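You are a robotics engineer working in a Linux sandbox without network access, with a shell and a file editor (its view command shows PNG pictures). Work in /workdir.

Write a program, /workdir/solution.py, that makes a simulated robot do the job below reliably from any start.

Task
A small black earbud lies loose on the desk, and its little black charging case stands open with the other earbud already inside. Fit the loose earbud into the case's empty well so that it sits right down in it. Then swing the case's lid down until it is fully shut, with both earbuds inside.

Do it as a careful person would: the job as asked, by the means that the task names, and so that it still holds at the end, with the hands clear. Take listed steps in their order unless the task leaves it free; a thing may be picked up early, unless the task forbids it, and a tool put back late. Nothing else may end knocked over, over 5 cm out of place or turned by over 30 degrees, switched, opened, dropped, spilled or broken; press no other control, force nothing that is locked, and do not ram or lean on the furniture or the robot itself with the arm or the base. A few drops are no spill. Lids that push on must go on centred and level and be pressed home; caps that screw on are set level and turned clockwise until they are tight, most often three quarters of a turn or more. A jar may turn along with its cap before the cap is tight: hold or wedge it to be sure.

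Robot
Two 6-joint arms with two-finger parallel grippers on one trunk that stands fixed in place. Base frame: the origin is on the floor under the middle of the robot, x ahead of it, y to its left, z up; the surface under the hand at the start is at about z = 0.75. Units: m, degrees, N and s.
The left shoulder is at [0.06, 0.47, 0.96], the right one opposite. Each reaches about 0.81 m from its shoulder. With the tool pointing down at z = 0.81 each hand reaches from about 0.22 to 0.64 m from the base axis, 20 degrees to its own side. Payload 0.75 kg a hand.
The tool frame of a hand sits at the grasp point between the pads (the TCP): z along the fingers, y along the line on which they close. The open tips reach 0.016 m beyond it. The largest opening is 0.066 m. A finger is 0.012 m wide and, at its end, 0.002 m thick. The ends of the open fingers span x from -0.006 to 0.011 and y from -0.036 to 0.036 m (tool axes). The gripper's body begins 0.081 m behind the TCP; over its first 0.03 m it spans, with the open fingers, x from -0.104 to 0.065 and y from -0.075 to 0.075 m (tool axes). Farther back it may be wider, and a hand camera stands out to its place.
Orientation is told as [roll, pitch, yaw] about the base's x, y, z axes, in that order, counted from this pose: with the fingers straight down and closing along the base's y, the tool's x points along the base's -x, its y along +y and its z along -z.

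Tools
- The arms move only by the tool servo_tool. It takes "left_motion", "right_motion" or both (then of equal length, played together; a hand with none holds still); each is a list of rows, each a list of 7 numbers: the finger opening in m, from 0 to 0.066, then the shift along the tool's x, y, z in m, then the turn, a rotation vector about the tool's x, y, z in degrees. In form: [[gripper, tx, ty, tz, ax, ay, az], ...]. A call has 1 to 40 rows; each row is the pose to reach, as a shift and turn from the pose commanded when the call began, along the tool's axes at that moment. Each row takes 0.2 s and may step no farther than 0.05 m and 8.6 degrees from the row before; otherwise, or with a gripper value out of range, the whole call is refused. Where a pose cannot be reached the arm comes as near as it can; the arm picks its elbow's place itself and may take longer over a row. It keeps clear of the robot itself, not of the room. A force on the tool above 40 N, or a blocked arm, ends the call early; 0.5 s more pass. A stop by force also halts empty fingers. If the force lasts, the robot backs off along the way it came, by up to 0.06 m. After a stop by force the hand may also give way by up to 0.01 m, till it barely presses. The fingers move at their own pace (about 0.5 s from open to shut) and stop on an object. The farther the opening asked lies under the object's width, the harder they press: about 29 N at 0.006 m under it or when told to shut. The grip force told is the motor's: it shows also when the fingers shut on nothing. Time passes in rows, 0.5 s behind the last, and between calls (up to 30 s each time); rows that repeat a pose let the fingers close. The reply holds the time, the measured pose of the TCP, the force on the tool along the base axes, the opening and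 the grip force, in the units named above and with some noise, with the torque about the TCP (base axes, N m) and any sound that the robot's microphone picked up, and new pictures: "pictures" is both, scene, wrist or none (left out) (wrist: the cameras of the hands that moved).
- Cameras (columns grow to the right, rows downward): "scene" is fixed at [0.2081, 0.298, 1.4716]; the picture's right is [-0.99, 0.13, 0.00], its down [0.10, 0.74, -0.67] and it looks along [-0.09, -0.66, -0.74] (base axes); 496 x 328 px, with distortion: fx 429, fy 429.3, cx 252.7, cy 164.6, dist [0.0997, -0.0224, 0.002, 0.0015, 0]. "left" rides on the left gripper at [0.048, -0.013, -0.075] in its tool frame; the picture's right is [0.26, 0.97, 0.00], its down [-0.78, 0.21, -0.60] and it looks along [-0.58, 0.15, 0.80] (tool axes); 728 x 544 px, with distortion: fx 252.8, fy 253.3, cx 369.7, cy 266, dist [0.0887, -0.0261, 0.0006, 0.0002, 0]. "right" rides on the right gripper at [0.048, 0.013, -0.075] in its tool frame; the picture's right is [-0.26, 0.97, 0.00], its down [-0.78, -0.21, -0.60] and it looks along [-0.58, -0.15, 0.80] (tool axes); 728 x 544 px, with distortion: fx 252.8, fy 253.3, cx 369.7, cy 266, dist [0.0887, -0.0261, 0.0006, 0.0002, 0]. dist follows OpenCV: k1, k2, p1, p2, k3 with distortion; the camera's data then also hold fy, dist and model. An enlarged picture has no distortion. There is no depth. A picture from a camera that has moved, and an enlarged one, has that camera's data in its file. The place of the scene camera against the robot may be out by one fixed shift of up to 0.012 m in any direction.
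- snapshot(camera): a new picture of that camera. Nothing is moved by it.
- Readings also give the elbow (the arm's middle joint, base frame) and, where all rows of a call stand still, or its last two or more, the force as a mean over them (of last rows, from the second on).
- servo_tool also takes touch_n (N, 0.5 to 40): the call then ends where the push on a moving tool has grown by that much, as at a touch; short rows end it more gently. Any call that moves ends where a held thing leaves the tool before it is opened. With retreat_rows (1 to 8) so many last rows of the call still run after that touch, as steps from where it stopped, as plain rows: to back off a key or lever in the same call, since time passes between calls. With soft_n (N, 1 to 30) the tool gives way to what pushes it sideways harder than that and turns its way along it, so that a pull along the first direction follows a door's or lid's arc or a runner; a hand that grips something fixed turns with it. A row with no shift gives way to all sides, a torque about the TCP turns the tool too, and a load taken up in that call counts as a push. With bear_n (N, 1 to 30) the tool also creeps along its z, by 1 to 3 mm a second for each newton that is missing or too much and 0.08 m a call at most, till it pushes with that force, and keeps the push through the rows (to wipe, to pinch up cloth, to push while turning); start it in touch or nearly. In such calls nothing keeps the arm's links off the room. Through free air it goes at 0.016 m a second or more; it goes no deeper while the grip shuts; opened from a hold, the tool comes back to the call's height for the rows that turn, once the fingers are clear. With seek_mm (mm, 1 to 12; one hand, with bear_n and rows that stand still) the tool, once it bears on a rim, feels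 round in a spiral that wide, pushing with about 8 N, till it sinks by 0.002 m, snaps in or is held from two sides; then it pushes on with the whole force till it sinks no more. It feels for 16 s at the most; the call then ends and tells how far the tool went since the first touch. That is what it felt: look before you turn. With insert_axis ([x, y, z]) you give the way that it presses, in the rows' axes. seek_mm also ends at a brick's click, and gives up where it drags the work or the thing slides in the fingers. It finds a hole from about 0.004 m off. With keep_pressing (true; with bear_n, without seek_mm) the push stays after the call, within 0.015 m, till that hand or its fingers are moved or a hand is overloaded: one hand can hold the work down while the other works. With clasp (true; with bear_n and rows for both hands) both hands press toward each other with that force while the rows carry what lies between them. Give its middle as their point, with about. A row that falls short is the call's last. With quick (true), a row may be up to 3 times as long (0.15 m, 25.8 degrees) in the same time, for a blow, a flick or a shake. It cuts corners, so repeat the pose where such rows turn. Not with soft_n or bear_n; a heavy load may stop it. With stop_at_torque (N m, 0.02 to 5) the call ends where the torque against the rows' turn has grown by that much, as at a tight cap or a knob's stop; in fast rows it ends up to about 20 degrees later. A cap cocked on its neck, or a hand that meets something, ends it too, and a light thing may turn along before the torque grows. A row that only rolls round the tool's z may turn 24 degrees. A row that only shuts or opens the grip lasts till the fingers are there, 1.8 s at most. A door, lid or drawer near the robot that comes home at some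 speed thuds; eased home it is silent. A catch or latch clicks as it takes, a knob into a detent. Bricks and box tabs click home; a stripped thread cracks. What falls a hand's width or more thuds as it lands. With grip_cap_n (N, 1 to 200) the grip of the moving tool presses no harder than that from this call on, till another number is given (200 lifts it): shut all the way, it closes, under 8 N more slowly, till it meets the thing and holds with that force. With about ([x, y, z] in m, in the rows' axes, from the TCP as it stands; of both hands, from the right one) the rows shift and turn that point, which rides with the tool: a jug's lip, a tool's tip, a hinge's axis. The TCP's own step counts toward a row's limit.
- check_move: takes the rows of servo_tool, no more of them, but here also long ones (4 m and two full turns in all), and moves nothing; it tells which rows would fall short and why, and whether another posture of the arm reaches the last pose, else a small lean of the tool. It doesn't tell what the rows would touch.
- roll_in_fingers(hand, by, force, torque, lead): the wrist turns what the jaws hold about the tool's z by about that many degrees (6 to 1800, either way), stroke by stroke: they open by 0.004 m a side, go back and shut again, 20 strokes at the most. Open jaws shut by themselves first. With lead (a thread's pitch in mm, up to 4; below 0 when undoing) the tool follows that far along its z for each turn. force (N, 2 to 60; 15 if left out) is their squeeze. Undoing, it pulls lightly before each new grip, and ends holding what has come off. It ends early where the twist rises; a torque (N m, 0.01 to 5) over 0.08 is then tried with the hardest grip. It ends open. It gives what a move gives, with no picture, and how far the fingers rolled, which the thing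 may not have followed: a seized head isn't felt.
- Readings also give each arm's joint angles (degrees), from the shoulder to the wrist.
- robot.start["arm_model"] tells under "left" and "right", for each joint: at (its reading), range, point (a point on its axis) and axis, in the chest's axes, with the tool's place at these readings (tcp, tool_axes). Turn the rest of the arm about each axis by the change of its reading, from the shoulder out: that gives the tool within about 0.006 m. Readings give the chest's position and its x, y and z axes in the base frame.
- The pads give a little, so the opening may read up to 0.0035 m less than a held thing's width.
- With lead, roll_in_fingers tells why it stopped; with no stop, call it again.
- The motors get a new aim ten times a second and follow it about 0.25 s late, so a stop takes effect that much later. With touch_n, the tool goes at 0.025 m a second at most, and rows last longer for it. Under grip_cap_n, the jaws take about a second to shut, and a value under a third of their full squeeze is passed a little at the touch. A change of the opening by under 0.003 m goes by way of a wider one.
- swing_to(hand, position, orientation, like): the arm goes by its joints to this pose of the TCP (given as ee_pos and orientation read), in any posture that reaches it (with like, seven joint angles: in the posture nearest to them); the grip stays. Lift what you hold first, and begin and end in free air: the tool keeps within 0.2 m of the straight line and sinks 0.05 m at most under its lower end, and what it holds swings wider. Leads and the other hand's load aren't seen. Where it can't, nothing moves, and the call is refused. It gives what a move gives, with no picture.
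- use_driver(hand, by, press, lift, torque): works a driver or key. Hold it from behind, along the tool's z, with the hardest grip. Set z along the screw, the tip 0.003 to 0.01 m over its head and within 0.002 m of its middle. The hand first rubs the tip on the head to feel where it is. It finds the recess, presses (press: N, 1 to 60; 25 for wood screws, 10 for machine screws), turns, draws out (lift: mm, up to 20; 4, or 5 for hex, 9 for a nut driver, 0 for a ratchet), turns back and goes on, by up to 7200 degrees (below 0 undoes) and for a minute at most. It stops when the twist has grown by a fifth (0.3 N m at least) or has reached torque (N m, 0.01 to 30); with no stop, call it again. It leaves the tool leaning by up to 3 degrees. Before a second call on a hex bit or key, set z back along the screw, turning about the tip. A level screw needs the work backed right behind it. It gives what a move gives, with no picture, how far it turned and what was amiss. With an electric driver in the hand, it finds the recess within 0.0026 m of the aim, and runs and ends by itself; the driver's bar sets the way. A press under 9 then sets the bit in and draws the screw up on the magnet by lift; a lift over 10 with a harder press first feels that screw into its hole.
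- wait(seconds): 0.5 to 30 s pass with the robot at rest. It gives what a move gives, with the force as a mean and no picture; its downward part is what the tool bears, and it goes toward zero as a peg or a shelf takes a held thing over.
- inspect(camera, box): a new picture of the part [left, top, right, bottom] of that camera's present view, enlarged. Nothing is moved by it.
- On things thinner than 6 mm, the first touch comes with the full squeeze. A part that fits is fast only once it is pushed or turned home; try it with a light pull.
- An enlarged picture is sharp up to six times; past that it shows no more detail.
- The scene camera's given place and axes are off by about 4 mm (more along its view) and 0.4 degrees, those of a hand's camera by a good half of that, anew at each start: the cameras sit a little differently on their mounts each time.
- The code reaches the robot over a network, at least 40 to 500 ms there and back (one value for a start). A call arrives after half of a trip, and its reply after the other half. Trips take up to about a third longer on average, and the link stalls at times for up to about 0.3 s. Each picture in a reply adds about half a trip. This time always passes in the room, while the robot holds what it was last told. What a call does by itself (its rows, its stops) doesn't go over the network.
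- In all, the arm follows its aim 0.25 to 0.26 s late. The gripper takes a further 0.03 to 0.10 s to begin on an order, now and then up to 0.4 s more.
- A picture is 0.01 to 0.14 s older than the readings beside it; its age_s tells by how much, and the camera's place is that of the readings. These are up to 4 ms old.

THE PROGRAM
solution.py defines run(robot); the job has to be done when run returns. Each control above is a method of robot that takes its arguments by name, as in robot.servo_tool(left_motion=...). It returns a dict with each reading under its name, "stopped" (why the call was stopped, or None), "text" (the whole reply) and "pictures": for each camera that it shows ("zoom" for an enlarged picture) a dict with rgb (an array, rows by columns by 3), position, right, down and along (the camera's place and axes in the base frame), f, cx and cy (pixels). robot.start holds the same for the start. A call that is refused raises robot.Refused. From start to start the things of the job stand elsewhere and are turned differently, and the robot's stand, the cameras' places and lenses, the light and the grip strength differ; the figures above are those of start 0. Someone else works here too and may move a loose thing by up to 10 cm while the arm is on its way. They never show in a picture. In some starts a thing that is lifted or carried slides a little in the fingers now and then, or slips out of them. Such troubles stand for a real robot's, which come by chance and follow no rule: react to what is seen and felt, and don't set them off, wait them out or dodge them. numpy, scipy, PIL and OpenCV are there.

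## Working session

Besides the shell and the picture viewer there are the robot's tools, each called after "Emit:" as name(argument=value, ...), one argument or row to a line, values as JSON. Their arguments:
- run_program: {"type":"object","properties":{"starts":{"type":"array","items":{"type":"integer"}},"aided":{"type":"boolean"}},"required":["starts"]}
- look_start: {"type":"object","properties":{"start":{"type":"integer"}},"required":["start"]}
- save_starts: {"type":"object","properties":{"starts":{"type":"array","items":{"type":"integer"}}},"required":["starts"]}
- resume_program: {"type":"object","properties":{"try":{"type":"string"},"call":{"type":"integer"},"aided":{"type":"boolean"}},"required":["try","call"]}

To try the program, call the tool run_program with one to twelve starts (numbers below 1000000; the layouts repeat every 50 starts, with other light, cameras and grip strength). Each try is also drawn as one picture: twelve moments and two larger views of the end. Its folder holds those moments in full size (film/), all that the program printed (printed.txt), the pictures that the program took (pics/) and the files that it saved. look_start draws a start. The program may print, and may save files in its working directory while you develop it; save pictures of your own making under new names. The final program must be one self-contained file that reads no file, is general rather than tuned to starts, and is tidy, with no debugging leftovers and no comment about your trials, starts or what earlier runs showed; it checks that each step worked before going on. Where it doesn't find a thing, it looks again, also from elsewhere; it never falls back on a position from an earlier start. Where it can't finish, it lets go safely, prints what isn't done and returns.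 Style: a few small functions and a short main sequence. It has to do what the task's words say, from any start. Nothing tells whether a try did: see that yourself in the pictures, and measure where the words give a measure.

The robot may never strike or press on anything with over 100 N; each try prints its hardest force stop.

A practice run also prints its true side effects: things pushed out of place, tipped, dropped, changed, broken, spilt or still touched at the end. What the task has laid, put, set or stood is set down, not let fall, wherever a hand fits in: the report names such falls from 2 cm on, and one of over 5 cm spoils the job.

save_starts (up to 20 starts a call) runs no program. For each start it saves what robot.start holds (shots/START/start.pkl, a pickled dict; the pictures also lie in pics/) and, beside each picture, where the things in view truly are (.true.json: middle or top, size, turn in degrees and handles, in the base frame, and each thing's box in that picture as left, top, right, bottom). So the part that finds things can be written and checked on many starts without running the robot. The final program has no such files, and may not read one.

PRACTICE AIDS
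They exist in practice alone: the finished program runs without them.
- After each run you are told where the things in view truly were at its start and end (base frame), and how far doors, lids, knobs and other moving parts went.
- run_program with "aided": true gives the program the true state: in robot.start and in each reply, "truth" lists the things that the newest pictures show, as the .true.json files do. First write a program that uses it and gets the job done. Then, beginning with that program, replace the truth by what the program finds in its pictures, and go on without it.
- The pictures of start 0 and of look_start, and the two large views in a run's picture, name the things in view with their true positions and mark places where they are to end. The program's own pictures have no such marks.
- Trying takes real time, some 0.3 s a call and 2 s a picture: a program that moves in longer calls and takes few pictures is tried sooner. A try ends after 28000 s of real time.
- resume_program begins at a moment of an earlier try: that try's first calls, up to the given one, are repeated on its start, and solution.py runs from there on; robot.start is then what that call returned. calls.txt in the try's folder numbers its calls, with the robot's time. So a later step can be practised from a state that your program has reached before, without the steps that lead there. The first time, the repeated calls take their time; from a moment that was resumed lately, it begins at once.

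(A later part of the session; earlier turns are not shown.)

```bash
cd /workdir; ls; wc -l src/*.py dev/hooks.py; cat src/a_shapes.py src/b_sight.py
```

```text
__pycache__
build.sh
dev
pics
runs
shots
solution.py
src
start0
tools_list.py
  177 src/a_shapes.py
  158 src/b_sight.py
  194 src/c_hand.py
  230 src/d_steps.py
   56 dev/hooks.py
  815 total
"""Fits the loose earbud into its charging case and shuts the lid.

Lengths are in mm and angles in degrees; a place is a 4 x 4 pose in the base frame.
The arms' readings are too coarse for the well, so the outlines of the earbud, the case and the
fingertips are fitted to the hand camera's pictures and every approach is corrected by sight.
"""
from collections import namedtuple

import cv2
import numpy as np
from numpy.linalg import inv, norm
from scipy.spatial import ConvexHull
from scipy.spatial.transform import Rotation

DESK_Z = 750.0
GAP = 4.0            # between the earbud and each open finger
GRIP_HEIGHT = 7.5    # of the fingertips over the earbud's underside
LEAN = 6.0           # of the hand, to keep its camera off the robot's stand


class Failed(Exception):
    """A step did not work."""


# ---------------------------------------------------------------- places

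def shift(x=0.0, y=0.0, z=0.0):
    place = np.eye(4)
    place[:3, 3] = x, y, z
    return place


def turn(x=0.0, y=0.0, z=0.0):
    place = np.eye(4)
    place[:3, :3] = cv2.Rodrigues(np.radians([x, y, z]))[0]
    return place


def carry(place, points):
    return np.asarray(points, float) @ place[:3, :3].T + place[:3, 3]


def rotvec(place):
    return Rotation.from_matrix(place[:3, :3]).as_rotvec(degrees=True)


def yaw(place):
    return np.degrees(np.arctan2(place[1, 0] - place[0, 1], place[0, 0] + place[1, 1]))


def tilt(place):
    return np.degrees(np.arccos(np.clip(place[2, 2], -1, 1)))


def moved_to(place, position):
    return shift(*(position - place[:3, 3])) @ place


def turned(place, by):
    """The place turned about its own origin, by a turn in the base's axes."""
    return moved_to(by @ place, place[:3, 3])


def upright(place):
    """The place of a thing that stands on the desk, without its seeming tilt."""
    return shift(*carry(place, [0, 0, 10])) @ turn(z=yaw(place)) @ shift(z=-10)


def between(a, b, share):
    return moved_to(turn(*share * rotvec(b @ inv(a))) @ a, (1 - share) * a[:3, 3] + share * b[:3, 3])


def distance(a, b):
    return norm(a[:3, 3] - b[:3, 3])


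def angle(a, b):
    return norm(rotvec(b @ inv(a)))


DOWN = turn(y=180)


# ---------------------------------------------------------------- shapes
# A shape is a list of parts, the later in front of the earlier. A solid part shows the hull of its
# points, another is a flat polygon. Tone is 1 if it is lighter than what is round it, -1 if darker
# and 0 if either; a part without weight only hides.

Part = namedtuple("Part", "points solid tone weight", defaults=[1.0])


def flat(xy, z):
    xy = np.reshape(xy, (-1, 2))
    return np.c_[xy, np.full(len(xy), z)]


def mirrored(quarter):
    q = np.reshape(quarter, (-1, 2))
    return np.vstack([q, q[::-1] * [-1, 1], -q, q[::-1] * [1, -1]])


def circle(x, y, z, radius):
    t = np.radians(np.arange(0, 360, 30))
    return flat(np.c_[x + radius * np.cos(t), y + radius * np.sin(t)], z)


def rounded(half_x, half_y, radius, z):
    t = np.linspace(0, np.pi / 2, 6)
    return flat(mirrored(np.c_[half_x + radius * (np.cos(t) - 1), half_y + radius * (np.sin(t) - 1)]), z)


def letter_l(left, foot, right, bar, stem, top, z):
    return flat([left, foot, right, foot, right, bar, stem, bar, stem, top, left, top], z)


def placed(place, shape):
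    return [part._replace(points=carry(place, part.points)) for part in shape]


def solids(place, shape):
    return [carry(place, part.points) for part in shape if part.solid]


def clearance(mine, theirs):
    """The least gap between two lists of solids; it errs on the small side."""
    def gap(points, solid):
        faces = ConvexHull(solid).equations
        return (points @ faces[:, :3].T + faces[:, 3]).min(0).max()
    return min(max(gap(a, b), gap(b, a)) for a in mine for b in theirs)


# The earbud: origin under its middle, y toward the ear tip.
BUD_RING = mirrored([7.84, 3.23, 7.09, 5.99, 4.94, 8.14, 1.97, 8.91])
BUD_BODY = np.vstack([flat(BUD_RING * k, z) for k, z in [(0.83, 0), (1, 3.6), (1, 8.6), (0.93, 11.1), (0.7, 12.2)]])
BUD_TIP = np.vstack([circle(0, 4, z, r) for r, z in [(3.5, 12.25), (4.5, 14.25), (3.5, 18.25)]])
BUD = [Part(BUD_BODY, True, -1),
       Part(letter_l(-3.75, -5.23, 4.14, -3.55, -1.54, 5.3, 12.25), False, 1, 2.0),
       Part(BUD_TIP, True, 0)]
BUD_TOP = [BUD[0]._replace(weight=0)] + BUD[1:]   # all that stands out against the case

# The case: origin under its middle, y toward the hinge; the other earbud is a part of it.
WELL = shift(-15, 0, 4)
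HINGE = shift(0, 17.4, 19)
LID_OPEN = 105.0
TUB = [Part(np.vstack([rounded(31.87, 17.02, 11.76, 18.64), rounded(31.6, 16.57, 11.8, 7.65),
                       rounded(28.6, 13.8, 9.2, 0.5)]), True, -1),
       Part(rounded(30.28, 15.08, 10.45, 19.29), False, -1),
       Part(circle(-17.95, -4.03, 4.64, 0.77), False, 1, 2.0),
       Part(circle(-11.93, -4.03, 4.64, 0.77), False, 1, 2.0),
       Part(letter_l(-4.02, -1.76, -1.38, -1.14, -3.24, 1.79, 11.55), False, 1, 2.0),
       Part(flat([11.11, -4.47, 13.02, -4.47, 13.02, -1.04, 15.18, -1.04, 17.26, -4.47, 19.41, -4.47,
                  17.23, -1.04, 19.2, 3, 17.2, 5.4, 11.11, 5.4], 16.3), False, 1),
       Part(BUD_TIP + [15, 0, 4], True, 0, 0.5)]
LID = [Part(np.vstack([rounded(31.85, 17, 11.8, 19.2), rounded(31.6, 16.57, 11.8, 27.5),
                       rounded(30.2, 15.5, 11.4, 29.4)]), True, -1, 0.5)]


def lid_at(swing):
    return HINGE @ turn(x=-swing) @ inv(HINGE)


def shell(swing):
    """The case with its lid shut or ajar."""
    return [Part(np.vstack([TUB[0].points] + solids(lid_at(swing), LID)), True, -1)]


CASE = TUB + placed(lid_at(LID_OPEN), LID)


def fingers(opening):
    """Both fingers, with the origin between their tips and the tool's axes."""
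    tip = np.vstack([flat([5, -0.17, -5, -0.17, 5, 1.5, -5, 1.5], 0),
                     flat([11, 3.5, -15.2, 2.7, 10.9, 15.15, -15, 15], -30)])
    root = np.vstack([flat([12, 3.5, -16.7, 2.7, 12, 15.15, -16.5, 15], -27),
                      flat([25, 7, -30, 8, 28, 45, -30, 45], -70)])
    return [Part((points + [0, opening / 2, 0]) * [1, side, 1], True, -1, weight)
            for points, weight in [(tip, 1.0), (root, 0.0)] for side in (-1, 1)]


# ---------------------------------------------------------------- sight

def camera_of(picture):
    axes = np.stack([picture["right"], picture["down"], picture["along"]], 1)
    return shift(*np.multiply(picture["position"], 1000)) @ turn(*rotvec(axes))


class View:
    """A picture with its camera, and the solids that hide parts of it."""

    def __init__(self, picture, camera, hidden=()):
        self.picture, self.camera, self.hidden = picture, camera, list(hidden)
        self.image = cv2.GaussianBlur(picture["rgb"].astype(np.float32), (0, 0), 1.0)
        self.size = np.array(self.image.shape[1::-1])
        self.fields = {}

    def project(self, points):
        d = (points - self.camera[:3, 3]) @ self.camera[:3, :3]
        return self.picture["f"] * d[..., :2] / np.maximum(d[..., 2:], 5) + [self.picture["cx"], self.picture["cy"]]

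    def on_level(self, pixel, z):
        ray = self.camera[:3, :3] @ np.r_[(pixel - [self.picture["cx"], self.picture["cy"]]) / self.picture["f"], 1]
        return self.camera[:3, 3] + ray * (z - self.camera[2, 3]) / ray[2]

    def pixels_per_mm(self, point):
        return self.picture["f"] / max(5.0, (point - self.camera[:3, 3]) @ self.camera[:3, 2])

    def cover(self):
        mask = np.zeros(self.size[::-1], np.uint8)
        for points in self.hidden:
            cv2.fillConvexPoly(mask, cv2.convexHull(self.project(points).round().astype(np.int32)), 1)
        return mask

    def field(self, scale):
        """The directions in which the picture gets lighter, on a shrunken copy."""
        if scale not in self.fields:
            red = cv2.GaussianBlur(self.image[..., 0], (0, 0), 0.8 / scale)
            red = np.log(cv2.resize(red, None, fx=scale, fy=scale, interpolation=cv2.INTER_AREA) + 20)
            slope = np.dstack(np.gradient(red)[::-1])
            slope /= norm(slope, axis=2, keepdims=True) + 0.025
            slope[cv2.dilate(cv2.resize(self.cover(), red.shape[::-1]), np.ones((5, 5))) > 0] = 0
            self.fields[scale] = slope.astype(np.float32)
        return self.fields[scale]


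def outline(view, shape, place, step, cover=None):
    """Points on the shape's visible edges, with their outward directions in the picture, tones and weights."""
    cover = np.zeros(view.size[::-1], np.uint8) if cover is None else cover.copy()
    found = []
    for part in shape[::-1]:
        pixels = view.project(carry(place, part.points)).astype(np.float32)
        i = cv2.convexHull(pixels, returnPoints=False)[:, 0] if part.solid else np.arange(len(pixels))
        i = i if cv2.contourArea(pixels[i], True) > 0 else i[::-1]
        j = np.roll(i, -1)
        sides = pixels[j] - pixels[i]
        lengths = norm(sides, axis=1) + 1e-6
        ends = np.cumsum(lengths)
        along = np.arange(step / 2, ends[-1] if part.weight else 0, step)
        k = np.searchsorted(ends, along)
        t = (1 - (ends[k] - along) / lengths[k])[:, None]
        at, normals = pixels[i[k]] + t * sides[k], sides[k, ::-1] * [1, -1] / lengths[k, None]
        seen = np.all((at > 4) & (at < view.size - 5), axis=1)
        for aside in (-3, 0, 3):
            u, v = np.clip(at + aside * normals, 0, view.size - 1).astype(int).T
            seen &= cover[v, u] == 0
        points = part.points[i[k]] * (1 - t) + part.points[j[k]] * t
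        found.append(np.c_[points, normals, np.tile([part.tone, part.weight], (len(k), 1))][seen])
        cv2.fillPoly(cover, [pixels[i].round().astype(np.int32)], 1)
    found = np.vstack(found)
    return found[:, :3], found[:, 3:5], found[:, 5], found[:, 6]


def slide(view, shape, place, radius):
    """Slides the outline up to radius over the picture; gives the best agreement and its place."""
    middle = carry(place, shape[0].points.mean(0))
    grain = 0.3 + np.ptp(shape[0].points) / 160
    zoom = view.pixels_per_mm(middle)
    scale = min(1.0, 1.2 ** np.round(np.log(1 / (grain * zoom)) / np.log(1.2)))
    points, normals, tones, weights = outline(view, shape, place, 1.5 / scale)
    if np.count_nonzero(tones) < 20:
        return 0.0, place
    cells = ((view.project(carry(place, points)) + 0.5) * scale).astype(int)
    corner, room = cells.min(0), int(radius * zoom * scale) + 1
    size = cells.max(0) - corner + 1
    stencil = np.zeros((*size[::-1], 2), np.float32)
    np.add.at(stencil, tuple((cells - corner).T[::-1]), -normals * (tones * weights)[:, None])
    window = cv2.warpAffine(view.field(scale), np.c_[np.eye(2), room - corner], tuple(size + 2 * room))
    _, best, _, at = cv2.minMaxLoc(cv2.matchTemplate(window, stencil, cv2.TM_CCORR))
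    found = view.on_level(view.project(middle) + (np.array(at) - room) / scale, middle[2])
    return best / np.sum(np.abs(tones) * weights), shift(*(found - middle)) @ place


def nearest_edges(view, pixels, normals, tones, reach):
    """How far along its normal each pixel's edge lies, and how clear it is (0 to 1)."""
    steps = np.arange(-reach - 2, reach + 2.01, 0.5)
    lines = (pixels[:, None] + steps[None, :, None] * normals[:, None]).astype(np.float32)
    colours = cv2.remap(view.image, lines, None, cv2.INTER_LINEAR, borderMode=cv2.BORDER_REPLICATE)
    fall = (colours[:, :-4] - colours[:, 4:]) / (colours.mean((1, 2), keepdims=True) + 25)
    fall = np.where(tones[:, None] == 0, np.abs(fall).max(2), fall[..., 0] * tones[:, None])
    steps, rows = steps[2:-2], np.arange(len(pixels))
    k = np.argmax(fall * np.exp(-0.5 * (steps / reach) ** 2), axis=1).clip(1, len(steps) - 2)
    for _ in range(3):
        k = (k + np.sign(fall[rows, k + 1] - fall[rows, k - 1]).astype(int)
             * (np.maximum(fall[rows, k + 1], fall[rows, k - 1]) > fall[rows, k])).clip(1, len(steps) - 2)
    before, peak, after = fall[rows, k - 1], fall[rows, k], fall[rows, k + 1]
    between = np.clip(0.5 * (before - after) / np.minimum(before - 2 * peak + after, -1e-6), -1, 1)
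    return steps[k] + 0.5 * between, np.clip(peak / 0.1, 0, 1) ** 2


def fit(view, shape, guess, reach=1.5, doubt=(20, 20, 20, 5, 5, 20)):
    """Draws the outline onto the picture's edges; gives the share that agrees and the place.

    doubt tells how far the guess may be off, along and about the shape's own axes.
    """
    middle = shift(*shape[0].points.mean(0))
    cover, change = view.cover(), np.zeros(6)
    zoom = view.pixels_per_mm((guess @ middle)[:3, 3])

    def place(x):
        return guess @ middle @ shift(*x[:3]) @ turn(*x[3:]) @ inv(middle)

    for span in np.r_[np.geomspace(max(reach * zoom, 3), 3, 8), 3, 3]:
        points, normals, tones, weights = outline(view, shape, place(change), 4, cover)
        if len(points) < 20:
            return 0.0, guess
        pixels = view.project(carry(place(change), points))
        miss, clear = nearest_edges(view, pixels, normals, tones, span)
        slopes = np.array([np.sum((view.project(carry(place(change + 0.01 * e), points)) - pixels) * normals, 1)
                           for e in np.eye(6)]).T / 0.01
        step, hold = np.zeros(6), np.diag((2.0 / np.array(doubt)) ** 2)
        for _ in range(6):
            trust = weights * clear / (1 + ((miss - slopes @ step) / (span / 3)) ** 2)
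            step = np.linalg.solve(slopes.T @ (trust[:, None] * slopes) + hold, slopes.T @ (trust * miss) - hold @ change)
        change += step
    return np.average(clear * (np.abs(miss) < 1.5), weights=weights), place(change)


def locate(view, shape, guess, radius, twists=(-10, -5, 0, 5, 10), doubt=(20, 20, 20, 5, 5, 20)):
    """The share of the outline that agrees and the place of a shape that lies within radius of the guess."""
    tries = [slide(view, shape, shift(*nearer * (view.camera - guess)[:3, 3]) @ guess @ turn(z=twist), radius)
             for twist in twists for nearer in (-0.04, 0, 0.04)]
    _, place = fit(view, shape, max(tries, key=lambda found: found[0])[1], 2.5, doubt)
    return fit(view, shape, place, 1.0, doubt)


def search(view, shape):
    """The three likeliest places of a shape that stands anywhere on the desk in the picture."""
    spots = [view.on_level(np.array([u, v]), DESK_Z) for u in np.linspace(0, view.size[0], 9)[1::2]
             for v in np.linspace(0, view.size[1], 7)[1::2]]
    tries = [slide(view, shape, shift(*spot) @ turn(z=twist), 100 / view.pixels_per_mm(spot))
             for spot in spots for twist in range(0, 360, 15)]
    best = []
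    for score, place in sorted(tries, key=lambda found: -found[0])[:40]:
        if all(distance(place, other) > 10 or angle(place, other) > 35 for _, other in best):
            best.append((score, place))
    return best[:3]
```

```bash
cd /workdir; cat src/c_hand.py src/d_steps.py dev/hooks.py; cat build.sh dev/lg.sh
```

```text
# ---------------------------------------------------------------- hands

class Arm:
    """The joints of an arm, from the robot's model of it."""

    def __init__(self, start, side):
        model, used = start["arm_model"][side], [0, 1, 3, 4, 5, 6]
        chest = np.multiply(start["chest position"], 1000)
        self.at, self.axes = np.array(model["at"])[used], np.array(model["axis"])[used]
        self.points = np.array(model["point"])[used] * 1000 + chest
        self.tool = shift(*np.multiply(model["tcp"], 1000) + chest) @ turn(*rotvec(np.transpose(model["tool_axes"])))

    def forward(self, joints):
        """The tool's place, and how it shifts and turns with each joint."""
        link, points, axes = np.eye(4), [], []
        for point, axis, by in zip(self.points, self.axes, joints - self.at):
            points.append(carry(link, point))
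            axes.append(link[:3, :3] @ axis)
            link = link @ shift(*point) @ turn(*axis * by) @ shift(*-point)
        tool = link @ self.tool
        return tool, np.c_[np.radians(np.cross(axes, tool[:3, 3] - points)), axes].T

    def solve(self, tool, joints):
        for _ in range(30):
            now, slopes = self.forward(joints)
            step = np.linalg.solve(slopes, np.r_[tool[:3, 3] - now[:3, 3], rotvec(tool @ inv(now))])
            joints = joints + step / max(1, np.abs(step).max() / 20)
            if np.abs(step).max() < 0.05:
                return (joints + 180) % 360 - 180
        raise Failed("a place is out of the arm's reach")

    def lag(self, joints, heading=0.0):
        """How far the joints trail their aims: by their sag and, heading up (1) or down (-1), by their friction."""
        reach = norm((self.forward(joints)[0][:3, 3] - self.points[1])[:2]) / 1000
        return np.array([0, -2.05 * reach, 0, 0, 0, 0]) + heading * np.array([0.14, 0.5 + 1.45 * reach, 0.42, 0.12, 0.2, 0.14])


class Hand:
    """An arm with its gripper and camera. Its place lies between the fingertips and has the tool's axes."""

    def __init__(self, robot, side):
        self.robot, self.side, self.arm = robot, side, Arm(robot.start, side)
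        self.joints = self.arm.at
        self.note(robot.start)
        self.lens = robot.start["pictures"][side]
        self.mount = inv(self.tool) @ camera_of(self.lens)
        self.tips = shift(2.4, 0, 16)   # in the tool's frame, until the camera has measured them
        self.skew = np.eye(4)           # turns the tool as read into the tool as it is
        self.aim = self.joints + self.arm.lag(self.joints)
        self.asked, self.tips_known, self.squared, self.held = 66.0, False, False, None

    def note(self, reply):
        roll, pitch, heading = reply[self.side + "_orientation"]
        self.tool = (shift(*np.multiply(reply[self.side + "_ee_pos"], 1000))
                     @ turn(z=heading) @ turn(y=pitch) @ turn(x=roll) @ DOWN)
        self.joints = self.arm.solve(self.tool, self.joints)
        self.opening = 1000 * reply[self.side + "_opening"]

    @property
    def place(self):
        return turned(self.tool, self.skew) @ self.tips

    @property
    def camera(self):
        return turned(self.tool, self.skew) @ self.mount

    def joints_at(self, place, near):
        return self.arm.solve(turned(place @ inv(self.tips), inv(self.skew)), near)

    def path(self, goal):
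        """Joint angles along the straight line to the goal, turning the way that the wrist's range allows."""
        start, way = self.place, [self.joints]
        change = self.joints_at(goal, self.joints) - self.joints
        spin = change[0] * self.arm.axes[0, 2] + change[5] * self.arm.axes[5, 2]
        count = int(max(distance(start, goal) / 25, abs(spin) / 7, angle(start, goal) / 7)) + 1
        for share in np.linspace(0, 1, count + 1)[1:]:
            place = between(start, turned(goal, turn(z=-spin)), share)
            way.append(self.joints_at(turned(place, turn(z=share * spin)), way[-1]))
        return way

    def rows(self, aims):
        """The rows that lead from the first of these tool places through the others."""
        steps = [inv(aims[0]) @ aim for aim in aims[1:]]
        return {self.side + "_motion": [[self.asked / 1000, *map(float, step[:3, 3] / 1000), *map(float, rotvec(step))]
                                        for step in steps]}

    def reaches(self, goal):
        """Whether the joints get there, well inside their ranges."""
        try:
            joints = self.joints_at(goal, self.joints)
        except Failed:
            return False
        return joints[2] > 38 and abs(joints[5]) < 160

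    def keeps_clear(self, goal):
        """Whether the hand keeps clear of the robot itself, even a little lower and nearer than the goal."""
        try:
            way = self.path(shift(-6, 0, -3) @ goal)
        except Failed:
            return False
        aims = [self.arm.forward(joints)[0] for joints in [self.aim] + way[:0:-6][::-1]]
        return self.robot.check_move(**self.rows(aims))["every row is in reach"]

    def drive(self, aims):
        """Leads the joints' aim through these angles."""
        places = [self.arm.forward(joints)[0] for joints in [self.aim] + aims]
        steps, self.aim = places[:1], aims[-1]
        for a, b in zip(places, places[1:]):
            count = int(max(distance(a, b) / 45, angle(a, b) / 8.4)) + 1
            steps += [between(a, b, (k + 1) / count) for k in range(count)]
        for k in range(0, len(steps) - 1, 20):
            reply = self.robot.servo_tool(**self.rows(steps[k:k + 21]))
            self.note(reply)
            if reply["stopped"]:
                self.aim = self.joints + self.arm.lag(self.joints)
                raise Failed(f"a move was stopped: {reply['stopped']}")

    def move(self, goal, touching=False):
        """Goes straight to the goal with each joint led by its lag, and ends with the joints at ease."""
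        way, aims = self.path(goal), []
        for a, b in zip(way, way[1:]):
            lead = self.arm.lag(b, np.clip((b - a) / 0.08, -1, 1))
            aims += [b + lead] if aims else [a + lead, b + lead]
        rest = self.arm.lag(b)
        self.drive(aims[:-1] + [b + left * (a - b) + lead for left in (0.4, 0.1, 0.01, 0)]
                   + [b + rest + left * (lead - rest) for left in (0.3, 0.05, 0)])
        if not touching:
            self.aim = self.joints + rest + np.clip((b - self.joints) / 2, -0.25, 0.25)

    def settle(self, goal, within=1.5):
        for _ in range(4):
            self.move(goal)
            if distance(self.place, goal) < within:
                return

    def set_opening(self, opening):
        if opening != self.asked:
            self.asked = opening
            self.drive([self.aim] * 2)

    def view(self, box):
        """An enlarged picture of this part of the camera's view."""
        picture = self.robot.inspect(camera=self.side, box=[int(side) for side in box])["pictures"]["zoom"]
        self.tool = camera_of(picture) @ inv(self.mount)
        self.joints = self.arm.solve(self.tool, self.joints)
        return View(picture, self.camera, solids(self.place, fingers(self.opening)))

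    def view_of(self, shape, place, margin):
        """An enlarged picture of a shape, with a margin round it."""
        whole = View(self.lens, self.camera)
        pixels = whole.project(np.vstack(solids(place, shape)))
        half = np.ptp(pixels, axis=0) / 2 + margin * whole.pixels_per_mm(place[:3, 3]) + 4
        half = np.array([4, 3]) * np.clip(max(half / [4, 3]), 15.2, 80)
        middle = np.clip((pixels.min(0) + pixels.max(0)) / 2, half, whole.size - half)
        return self.view([*middle - half, *middle + half])

    def look(self, shape, guess, radius, hidden=()):
        """The place of a shape that should lie within radius of the guess."""
        for wider in (1, 2):
            view = self.view_of(shape, guess, wider * radius)
            view.hidden += hidden
            share, place = locate(view, shape, guess, wider * radius)
            if share > 0.6:
                return place
        raise Failed("a thing is not to be seen where it should be")

    def measure_tips(self):
        """Finds the open fingertips in the camera's picture; tells whether it did."""
        view, shape = self.view([245, 150, 495, 338]), fingers(self.opening)
        view.hidden = []
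        share, place = locate(view, shape, self.place, 6, [0], (9, 9, 9, 0.01, 0.01, 0.01))
        if share > 0.6:
            self.tips = self.tips @ inv(self.place) @ place
        return share > 0.6

    def correct(self, by, place):
        """Turns the readings, and with them the place of a thing seen from here that stands on the desk."""
        self.skew = by @ self.skew
        return upright(shift(*self.tool[:3, 3]) @ by @ shift(*-self.tool[:3, 3]) @ place)

    def level(self, place):
        """Corrects the readings by the seeming tilt of a thing that stands on the desk; gives its place."""
        return self.correct(turn(*0.7 * np.degrees(np.cross(place[:3, 2], [0, 0, 1]))), place)

    def square(self, shape, place):
        """Corrects the readings' heading by how a thing seems to shift as the hand goes by; gives its place."""
        start = self.tool
        self.move(shift(y=np.copysign(60, place[1, 3] - start[1, 3])) @ self.place)
        again = self.look(shape, place, 20)
        went = complex(*(self.tool - start)[:2, 3])
        seemed = went - complex(*(again - place)[:2, 3])
        return self.correct(turn(z=np.angle(went / seemed, deg=True)), again)


# ---------------------------------------------------------------- finding

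PARKS = {"left": shift(300, 250, DESK_Z + 220) @ DOWN, "right": shift(300, -330, DESK_Z + 220) @ DOWN}


def lookout(x, y, roll=0):
    return shift(x, y, DESK_Z + 150) @ turn(x=roll) @ turn(y=15) @ DOWN


def find(hand, name, shape, least, lookouts):
    """Looks for a thing on the desk from one place after another."""
    for spot in lookouts:
        hand.move(lookout(*spot))
        hand.set_opening(66)
        hand.tips_known = hand.tips_known or hand.measure_tips()
        view = hand.view([182, 30, 546, 303])
        share, place = max((locate(view, shape, guess, 3) for _, guess in search(view, shape[:len(TUB)])),
                           key=lambda found: found[0])
        if share > least - 0.15:
            share, place = locate(hand.view_of(shape, place, 5), shape, place, 3)
        if share > least and hand.tips_known:
            place = hand.level(place)
            if not hand.squared:
                place, hand.squared = hand.square(shape, place), True
            return place
    raise Failed(f"the {name} is not to be found")


def survey(hand):
    """The places of the case and the earbud; if they are close, as seen together."""
    case = find(hand, "open case", CASE, 0.6, [(270, -190), (270, -80), (270, -290), (240, -140), (320, -140)])
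    bud = find(hand, "earbud", BUD, 0.75, [(270, -30), (270, -170), (270, 40, 20), (320, -90), (240, -100), (300, -250)])
    if distance(bud, case) < 100:
        hand.move(lookout(*(bud + case)[:2, 3] / 2))
        case = hand.level(hand.look(CASE, case, 15))
        bud = upright(hand.look(BUD, bud, 15))
    return case, bud


# ---------------------------------------------------------------- gripping

def grip_of(twist, lean):
    """A place of the fingertips in the earbud's axes."""
    return shift(z=GRIP_HEIGHT) @ turn(z=twist) @ turn(y=lean) @ DOWN


WELL_GRIP = grip_of(90, LEAN)   # the one grip for which the case has room


def width(grip):
    return np.ptp(carry(inv(grip), BUD_BODY)[:, 1])


def room(hand, grip, bud, case):
    """The gap between the case and the fingers on their way down, or the camera's line of sight."""
    swept = [np.vstack([points, points + [0, 0, 60]]) for points in solids(bud @ grip, fingers(width(grip) + 2 * GAP))]
    sight = np.vstack([carry(bud, BUD[1].points), (bud @ grip @ inv(hand.tips) @ hand.mount)[:3, 3]])
    return clearance(swept + [sight], solids(case, CASE))


def can_grip(hand, grip, bud):
    return hand.reaches(bud @ grip) and hand.reaches(shift(z=60) @ bud @ grip)


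def other_grip(hands, bud, case):
    """The hand and the grip that get at the earbud best."""
    choices = [(min(room(hand, grip_of(twist, lean), bud, case), 8) - abs(lean) / 10 - 3 * (hand.side == "left")
                + min(hand.joints_at(bud @ grip_of(twist, lean), hand.joints)[2], 60) / 10, hand, grip_of(twist, lean))
               for hand in hands for twist in (90, 270, 0, 180) for lean in (0, 10, -10, 20, -20)
               if can_grip(hand, grip_of(twist, lean), bud)]
    for _, hand, grip in sorted(choices, key=lambda choice: -choice[0]):
        hand.set_opening(width(grip) + 2 * GAP)
        if room(hand, grip, bud, case) > 0 and hand.keeps_clear(bud @ grip):
            return hand, grip
    raise Failed("no hand gets at the earbud")


def approach(hand, bud, grip, height, within, radius):
    """Brings the fingertips to this height over their grip by sight; gives the earbud's place."""
    for tries in range(8):
        hand.move(shift(z=height) @ bud @ grip)
        bud = hand.level(hand.look(BUD, bud, radius))
        if distance(hand.place, shift(z=height) @ bud @ grip) < within + 0.15 * tries:
            return bud
    raise Failed("the hand does not come to rest over the earbud")


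def pick(hand, bud, grip):
    """Grips the earbud and lifts it a little; gives the place where it stood."""
    hand.set_opening(width(grip) + 2 * GAP)
    for height, within, radius in ((60, 15, 18), (15, 1.8, 6), (0, 1.4, 4)):
        bud = approach(hand, bud, grip, height, within, radius)
    hand.set_opening(width(grip) - 6)
    hand.held = inv(hand.place) @ bud
    hand.move(shift(z=12) @ hand.place)
    look_in_hand(hand, BUD)
    return bud


def look_in_hand(hand, shape):
    """Measures how the earbud sits in the fingers."""
    held, hand.held = hand.held, None
    if hand.opening < hand.asked + 2:
        raise Failed("the fingers hold nothing")
    hand.held = held
    place = hand.look(shape, hand.place @ held, 4)
    hand.held = inv(hand.place) @ place
    log('held', P(hand.held))


def carry_to(hand, case, goal):
    """Carries the earbud low and round the lid, to a place on the side of the empty well."""
    x, y, z = (inv(case) @ hand.place @ hand.held)[:3, 3]
    stops = [] if x < -60 else [(x, y), (x, -20), (-60, -20)] if x > 0 and 0 < y < 55 else [(x, y), (-60, y)]
    for stop in stops:
        hand.move(moved_to(hand.place @ hand.held, carry(case, [*stop, 26])) @ inv(hand.held))
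    hand.move(moved_to(hand.place @ hand.held, goal[:3, 3]) @ inv(hand.held))
    hand.move(goal @ inv(hand.held))
    look_in_hand(hand, BUD)


def set_down(hand, right, case, desk):
    """Stands the earbud on a free spot of the desk, so that the right hand can take it for the well."""
    heading = yaw(hand.place @ hand.held)
    spots = [shift(case[0, 3] + 20, case[1, 3] + aside, desk) @ turn(z=heading + twist)
             for twist in (0, 40, -40, 80, -80, 130, -130, 180) for aside in (100, 140, 180, 220)]
    for spot in spots:
        if can_grip(right, WELL_GRIP, spot) and hand.reaches(spot @ inv(hand.held)) and hand.keeps_clear(spot @ inv(hand.held)):
            carry_to(hand, case, shift(z=12) @ spot)
            hand.move(shift(z=-2.5) @ spot @ inv(hand.held), touching=True)
            return let_go(hand, 2 * GAP, 60)
    raise Failed("there is no spot to set the earbud down")


def let_go(hand, wider, rise):
    hand.set_opening(hand.opening + wider)
    hand.held = None
    hand.move(shift(z=rise) @ hand.place)


# ---------------------------------------------------------------- the job

def look_at_case(hand, case, radius):
    return hand.level(hand.look(CASE, case, radius, solids(hand.place @ hand.held, BUD)))


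def lower_into_well(hand, case):
    """Lowers the held earbud into the well by sight and lets go; gives the case's place."""
    carry_to(hand, case, case @ shift(-62, 14, 26))
    case = look_at_case(hand, case, 12)
    hand.move(case @ shift(-50, 0, 26) @ inv(hand.held))
    for height, within in ((22, 2), (12, 1)):
        for tries in range(8):
            hand.move(case @ WELL @ shift(z=height) @ inv(hand.held))
            case = look_at_case(hand, case, 5)
            look_in_hand(hand, BUD_TOP)
            off = inv(case @ WELL) @ hand.place @ hand.held
            log('off', P(off))
            if norm(off[:2, 3]) < within + 0.1 * tries:
                break
        else:
            raise Failed("the earbud does not come to rest over the well")
    hand.move(case @ WELL @ shift(z=0.5) @ inv(hand.held), touching=True)
    case = look_at_case(hand, case, 5); look_in_hand(hand, BUD_TOP); log('off final', P(inv(case @ WELL) @ hand.place @ hand.held))
    let_go(hand, 3.5, 30)
    return case


def seat_earbud(right, left):
    """Gives the case's place once the earbud sits in it, or None if the earbud was only moved to a better spot."""
    case, bud = survey(right)
    right.set_opening(width(WELL_GRIP) + 2 * GAP)
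    if not (can_grip(right, WELL_GRIP, bud) and room(right, WELL_GRIP, bud, case) > 4 and right.keeps_clear(bud @ WELL_GRIP)):
        hand, grip = other_grip([right, left], bud, case)
        log('other grip', hand.side, H(grip), 'room', room(hand, grip, bud, case))
        if hand is left:
            right.move(PARKS["right"])
            bud = find(left, "earbud", BUD, 0.75, [(270, bud[1, 3] + 30), (300, bud[1, 3] + 60), (250, bud[1, 3])])
        set_down(hand, right, case, pick(hand, bud, grip)[2, 3])
        if hand is left:
            left.move(PARKS["left"])
        return None
    pick(right, bud, WELL_GRIP)
    case = lower_into_well(right, case)
    right.move(over(case, -15, 20, 60))
    case = right.level(right.look(CASE, case, 8))
    off = inv(case @ WELL) @ right.look(BUD_TOP, case @ WELL, 4)
    log('seated', P(off))
    if tilt(off) > 6 or abs(off[2, 3]) > 1.8 or abs(yaw(off)) > 12:
        raise Failed("the earbud does not sit right down in its well")
    return case


def over(case, x, y, z):
    return case @ shift(x, y, z) @ turn(z=90) @ turn(y=LEAN) @ DOWN


def shut_lid(hand, case):
    """Pushes the lid over from behind with the fingertips and presses it home."""
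    hand.set_opening(12)
    hand.move(over(case, 0, 50, 62))
    hand.move(over(case, 0, 48, 42))
    for swing in (100, 88, 72, 54, 36, 18, -4):
        _, y, z = carry(lid_at(swing), [0, -10, 29.4])
        hand.move(over(case, 0, y + 5, z), touching=swing < 20)
    hand.move(shift(z=25) @ hand.place)
    hand.set_opening(66)
    for k, spot in enumerate([(-40, -10, 50), (0, -15, 50)]):
        hand.move(over(case, *spot))
        view = hand.view_of(CASE, case, 10)
        log('lid', [round(locate(view, shell(swing), case, 10, doubt=(20, 20, 20, 1, 1, 20))[0], 2) for swing in (0, 5, 10, 20)])


def run(robot):
    right, left = Hand(robot, "right"), Hand(robot, "left")
    left.move(PARKS["left"])
    for _ in range(4):
        try:
            case = seat_earbud(right, left)
        except Failed as trouble:
            log('FAILED', trouble); print('FAILED', trouble)
            if right.held is not None or left.held is not None: return
            right.move(shift(z=60) @ right.place)
            continue
        if case is not None:
            shut_lid(right, case)
            break
    right.move(shift(z=60) @ right.place)


# ================= dev hooks
import pickle as _pk, time as _time
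np.set_printoptions(precision=2, suppress=True, linewidth=200)
_out = open('log.txt', 'w'); _views = []; _state = {}
def log(*a):
    print('%6.1f' % _state.get('t', 0), '#%d' % _state.get('n', 0), *a, file=_out); _out.flush()
def P(place): return '[%.1f %.1f %.1f | %.1f %.1f %.1f]' % (*place[:3, 3], *rotvec(place))
def H(place): return '[%.1f %.1f %.1f | yaw %.1f tilt %.1f]' % (*place[:3, 3], yaw(place @ DOWN), tilt(place @ DOWN))
class _Robot:
    def __init__(s, r): s._r = r; s.start = r.start; s.Refused = r.Refused
    def __getattr__(s, name):
        f = getattr(s._r, name)
        def g(**kw):
            r = f(**kw); _state['n'] = _state.get('n', 0) + 1
            if 't' in r: _state['t'] = r['t']; _state['reply'] = r
            if r.get('stopped'): log('STOPPED', r['stopped'], '|', r['text'][:600].replace('\n', ' / '))
            for k in r:
                if 'sound' in k and r[k]: log('SOUND', k, r[k])
            if r.get('truth') and r.get('pictures'):
                T = {t['name']: t for t in r['truth']}; _state['truth'] = T
                e, c, l = T.get('left earbud'), T.get('earbud case'), T.get('earbud case lid')
                log('   truth', e and (e.get('centre'), e.get('yaw'), e.get('tilt')), c and (c.get('centre'), c.get('yaw'), c.get('tilt')), l and l.get('now'))
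            return r
        return g
_move = Hand.move
def _mv(s, goal, *a, **k):
    d = distance(s.place, goal); _move(s, goal, *a, **k)
    log('move', s.side[0], H(goal), 'd %.1f' % d, 'err', s.place[:3, 3] - goal[:3, 3], rotvec(s.place @ inv(goal)), 'F', _state['reply'][s.side + '_wrist_force'])
Hand.move = _mv
_so = Hand.set_opening
def _s(s, o, *a, **k):
    _so(s, o, *a, **k); log('opening', o, '->', s.opening, _state['reply'][s.side + '_gripper_force'], H(s.place))
Hand.set_opening = _s
def _rec(kind, view, shape, guess, res):
    key = id(view.picture)
    ok, enc = cv2.imencode('.jpg', view.picture['rgb'][..., ::-1], [cv2.IMWRITE_JPEG_QUALITY, 97])
    _views.append(dict(kind=kind, n=_state.get('n', 0), pic={k: v for k, v in view.picture.items() if k != 'rgb'}, jpg=enc, camera=view.camera.copy(), hidden=list(view.hidden),
                       shape=[tuple(p) for p in shape], guess=guess, res=res, truth={k: v for k, v in _state.get('truth', {}).items() if 'earbud' in k}))
_locate = locate
def locate(view, shape, guess, *a, **k):
    res = _locate(view, shape, guess, *a, **k); _rec('locate', view, shape, guess, res)
    log('locate v%d' % (len(_views) - 1), len(shape), 'share %.2f' % res[0], P(res[1]), 'vs guess', P(inv(guess) @ res[1]))
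    return res
_search = search
def search(view, shape, *a, **k):
    t = _time.process_time(); res = _search(view, shape, *a, **k); _rec('search', view, shape, None, res[0])
    log('search v%d' % (len(_views) - 1), len(shape), '%.1fs' % (_time.process_time() - t), *['%.2f %s' % (s, P(p)) for s, p in res[:4]])
    return res
_run = run
def run(robot):
    try: _run(_Robot(robot))
    except Exception:
        import traceback; log(traceback.format_exc()); raise
    finally: _pk.dump(_views, open('views.pkl', 'wb'))
#!/bin/bash
# usage: build.sh [extra files]   (dev build with hooks);  build.sh final
cd /workdir
if [ "$1" = final ]; then cat src/*.py > solution.py; else cat src/*.py "$@" dev/hooks.py > solution.py; fi
python3 -m py_compile solution.py && wc -l solution.py
#!/bin/bash
# usage: lg.sh run [pattern]   compact log
f=$(ls -d /workdir/runs/$1*/ | tail -1)log.txt
cut -c8-200 $f | sed 's/#[0-9]*    truth/truth/; s/ F \[.*//' | awk '/^truth/{if($0==p)next;p=$0}{print}' | grep -E "${2:-.}"
```

```bash
cd /workdir; ls runs | tail -8; dev/lg.sh 017_start0 | cut -c1-170; ls runs/017_start0*; cat runs/017_start0*/calls.txt | tail -5 | cut -c1-400
```

```text
012_start3
013_start5
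014_start0
015_start12
016_start12
017_start0
017_start1
017_start17
#1 move l [300.0 250.0 970.0 | yaw 0.0 tilt 0.0] d 257.3 err [-0.53  0.4  -1.6 ] [-0.   0.1  0.1]
#2 move r [270.0 -190.0 900.0 | yaw 0.0 tilt 15.0] d 229.9 err [ 1.44 -1.39 -1.33] [-0.39  0.   -0.1 ]
#2 opening 66 -> 65.9 0.0 [271.4 -191.4 898.7 | yaw -0.1 tilt 15.0]
truth ([0.246, -0.07, 0.759], 6.0, 0) ([0.28, -0.15, 0.759], -90.0, 0) 105.0
#3 locate v0 4 share 0.53 [269.5 -191.2 900.8 | -0.2 -165.0 0.6] vs guess [2.1 0.2 -1.2 | 0.0 0.0 -0.0]
#4 search v1 7 4.6s 0.54 [269.8 -134.3 750.0 | -0.0 -0.0 -90.0] 0.51 [269.9 -133.6 750.0 | 0.0 0.0 90.0] 0.41 [285.7 -154.4 750.0 | 0.0 0.0 180.0]
#4 locate v2 8 share 0.82 [267.9 -136.1 761.4 | -0.5 6.4 -95.4] vs guess [1.8 -1.9 11.4 | -4.4 3.7 -5.5]
#4 locate v3 8 share 0.40 [267.1 -135.0 763.5 | 5.3 -4.5 83.9] vs guess [-1.5 2.9 13.5 | 0.6 -6.3 -6.0]
#4 locate v4 8 share 0.30 [284.2 -155.5 758.7 | -8.4 3.7 170.2] vs guess [1.5 1.1 8.7 | 2.5 5.6 -9.5]
#5 locate v5 8 share 0.79 [268.3 -136.0 761.7 | -0.5 6.4 -95.5] vs guess [-0.1 0.3 0.2 | 0.0 0.0 -0.1]
#6 move r [270.0 -80.0 900.0 | yaw 0.0 tilt 15.0] d 111.3 err [-0.11 -0.92 -3.11] [-0.48  0.2  -0.07]
#6 opening 66 -> 65.9 0.0 [269.9 -80.9 896.9 | yaw -0.1 tilt 15.2]
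#7 locate v6 4 share 0.83 [267.6 -79.3 901.7 | -0.2 -164.8 0.8] vs guess [3.4 1.5 -4.0 | 0.0 0.0 -0.0]
#8 search v7 7 4.8s 0.52 [258.6 -142.5 750.0 | -0.0 -0.0 -90.0] 0.50 [257.4 -141.2 750.0 | 0.0 0.0 90.0] 0.37 [278.1 -133.2 750.0 | 0.0 0.0 180.0]
#8 locate v8 8 share 0.81 [257.0 -140.4 755.8 | -2.2 6.9 -94.5] vs guess [-2.1 -1.6 5.8 | -5.7 2.9 -4.6]
#8 locate v9 8 share 0.46 [256.5 -134.3 769.9 | 3.8 -0.2 85.3] vs guess [6.9 0.9 19.9 | 2.4 -2.6 -4.6]
#8 locate v10 8 share 0.30 [273.4 -132.2 762.2 | 1.6 9.6 177.3] vs guess [4.7 -1.0 12.2 | 6.2 -1.0 -2.4]
#9 locate v11 8 share 0.82 [257.3 -139.9 756.6 | -1.6 6.8 -94.7] vs guess [-0.6 0.1 0.8 | 0.5 0.4 -0.2]
#10 move r [267.9 -139.7 901.4 | yaw -0.4 tilt 11.9] d 60.0 err [ 0.15  0.41 -1.56] [-0.08 -0.01  0.19]
#11 locate v12 8 share 0.77 [272.6 -144.8 758.8 | 0.1 1.7 -95.3] vs guess [-2.2 5.2 0.4 | -1.0 1.1 -0.5]
#12 move r [270.0 -30.0 900.0 | yaw 0.0 tilt 15.0] d 110.4 err [ 0.98 -0.65  0.59] [-0.23 -0.05  0.23]
#12 opening 66 -> 65.9 0.0 [271.0 -30.6 900.6 | yaw 0.2 tilt 14.9]
#13 search v13 3 5.0s 0.78 [239.8 -71.1 750.0 | 0.0 0.0 15.0] 0.55 [239.9 -70.6 750.0 | -0.0 -0.0 -165.0] 0.51 [241.1 -71.0 750.0 | 0.0 0.0 -30.0]
#13 locate v14 3 share 0.95 [240.4 -68.3 762.2 | -1.3 2.5 6.3] vs guess [1.3 2.6 12.2 | -1.0 2.7 -8.7]
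#13 locate v15 3 share 0.64 [240.3 -69.4 756.4 | 1.0 -1.3 -164.9] vs guess [-0.7 -1.1 6.4 | 1.0 0.6 0.1]
#13 locate v16 3 share 0.95 [240.4 -68.2 762.4 | -1.2 2.8 6.2] vs guess [-2.0 2.1 12.4 | -1.9 2.4 36.2]
#14 locate v17 3 share 0.85 [240.4 -68.2 761.0 | -0.1 2.8 7.0] vs guess [0.1 0.0 -1.4 | 1.0 -0.1 0.9]
#15 move r [259.4 -106.5 900.0 | yaw 0.0 tilt 15.0] d 77.5 err [-0.18 -0.06 -0.6 ] [ 0.22 -0.07  0.18]
#16 locate v18 8 share 0.77 [279.9 -144.1 760.8 | 1.6 0.7 -90.1] vs guess [-1.2 6.8 2.0 | 0.6 1.5 0.1]
#17 locate v19 3 share 0.88 [244.9 -66.4 759.2 | 0.0 1.1 6.1] vs guess [-0.6 1.3 -0.4 | 0.1 1.1 -0.9]
#18 opening 23.68 -> 23.0 0.0 [258.8 -106.9 899.6 | yaw -0.3 tilt 15.5]
#19 opening 23.68 -> 23.0 0.0 [258.8 -106.9 899.6 | yaw -0.3 tilt 15.5]
#20 opening 23.68 -> 23.0 0.0 [258.8 -106.9 899.6 | yaw -0.3 tilt 15.5]
#22 opening 25.82 -> 26.200000000000003 0.0 [258.8 -107.0 899.6 | yaw -0.3 tilt 15.5]
#23 opening 25.82 -> 26.200000000000003 0.0 [258.8 -107.0 899.6 | yaw -0.3 tilt 15.5]
#24 Traceback (most recent call last):
"solution.py", line 812, in run
: _run(_Robot(robot))
  ~~~~^^^^^^^^^^^^^^^
"solution.py", line 750, in run
e = seat_earbud(right, left)
"solution.py", line 705, in seat_earbud
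d, grip = other_grip([right, left], bud, case)
          ~~~~~~~~~~^^^^^^^^^^^^^^^^^^^^^^^^^^
"solution.py", line 604, in other_grip
room(hand, grip, bud, case) > 0 and hand.keeps_clear(bud @ grip):
                                    ~~~~~~~~~~~~~~~~^^^^^^^^^^^^
"solution.py", line 439, in keeps_clear
urn self.robot.check_move(**self.rows(aims))["every row is in reach"]
    ~~~~~~~~~~~~~~~~~~~~~~~~~~~~~~~~~~~~~~~~^^^^^^^^^^^^^^^^^^^^^^^^^
r: 'every row is in reach'
calls.txt
film
film.png
log.txt
pics
printed.txt
solution.py
views.pkl
20 53.3 s check_move
21 53.8 s check_move
22 55.6 s servo_tool
23 56.0 s check_move
24 56.5 s check_move
```

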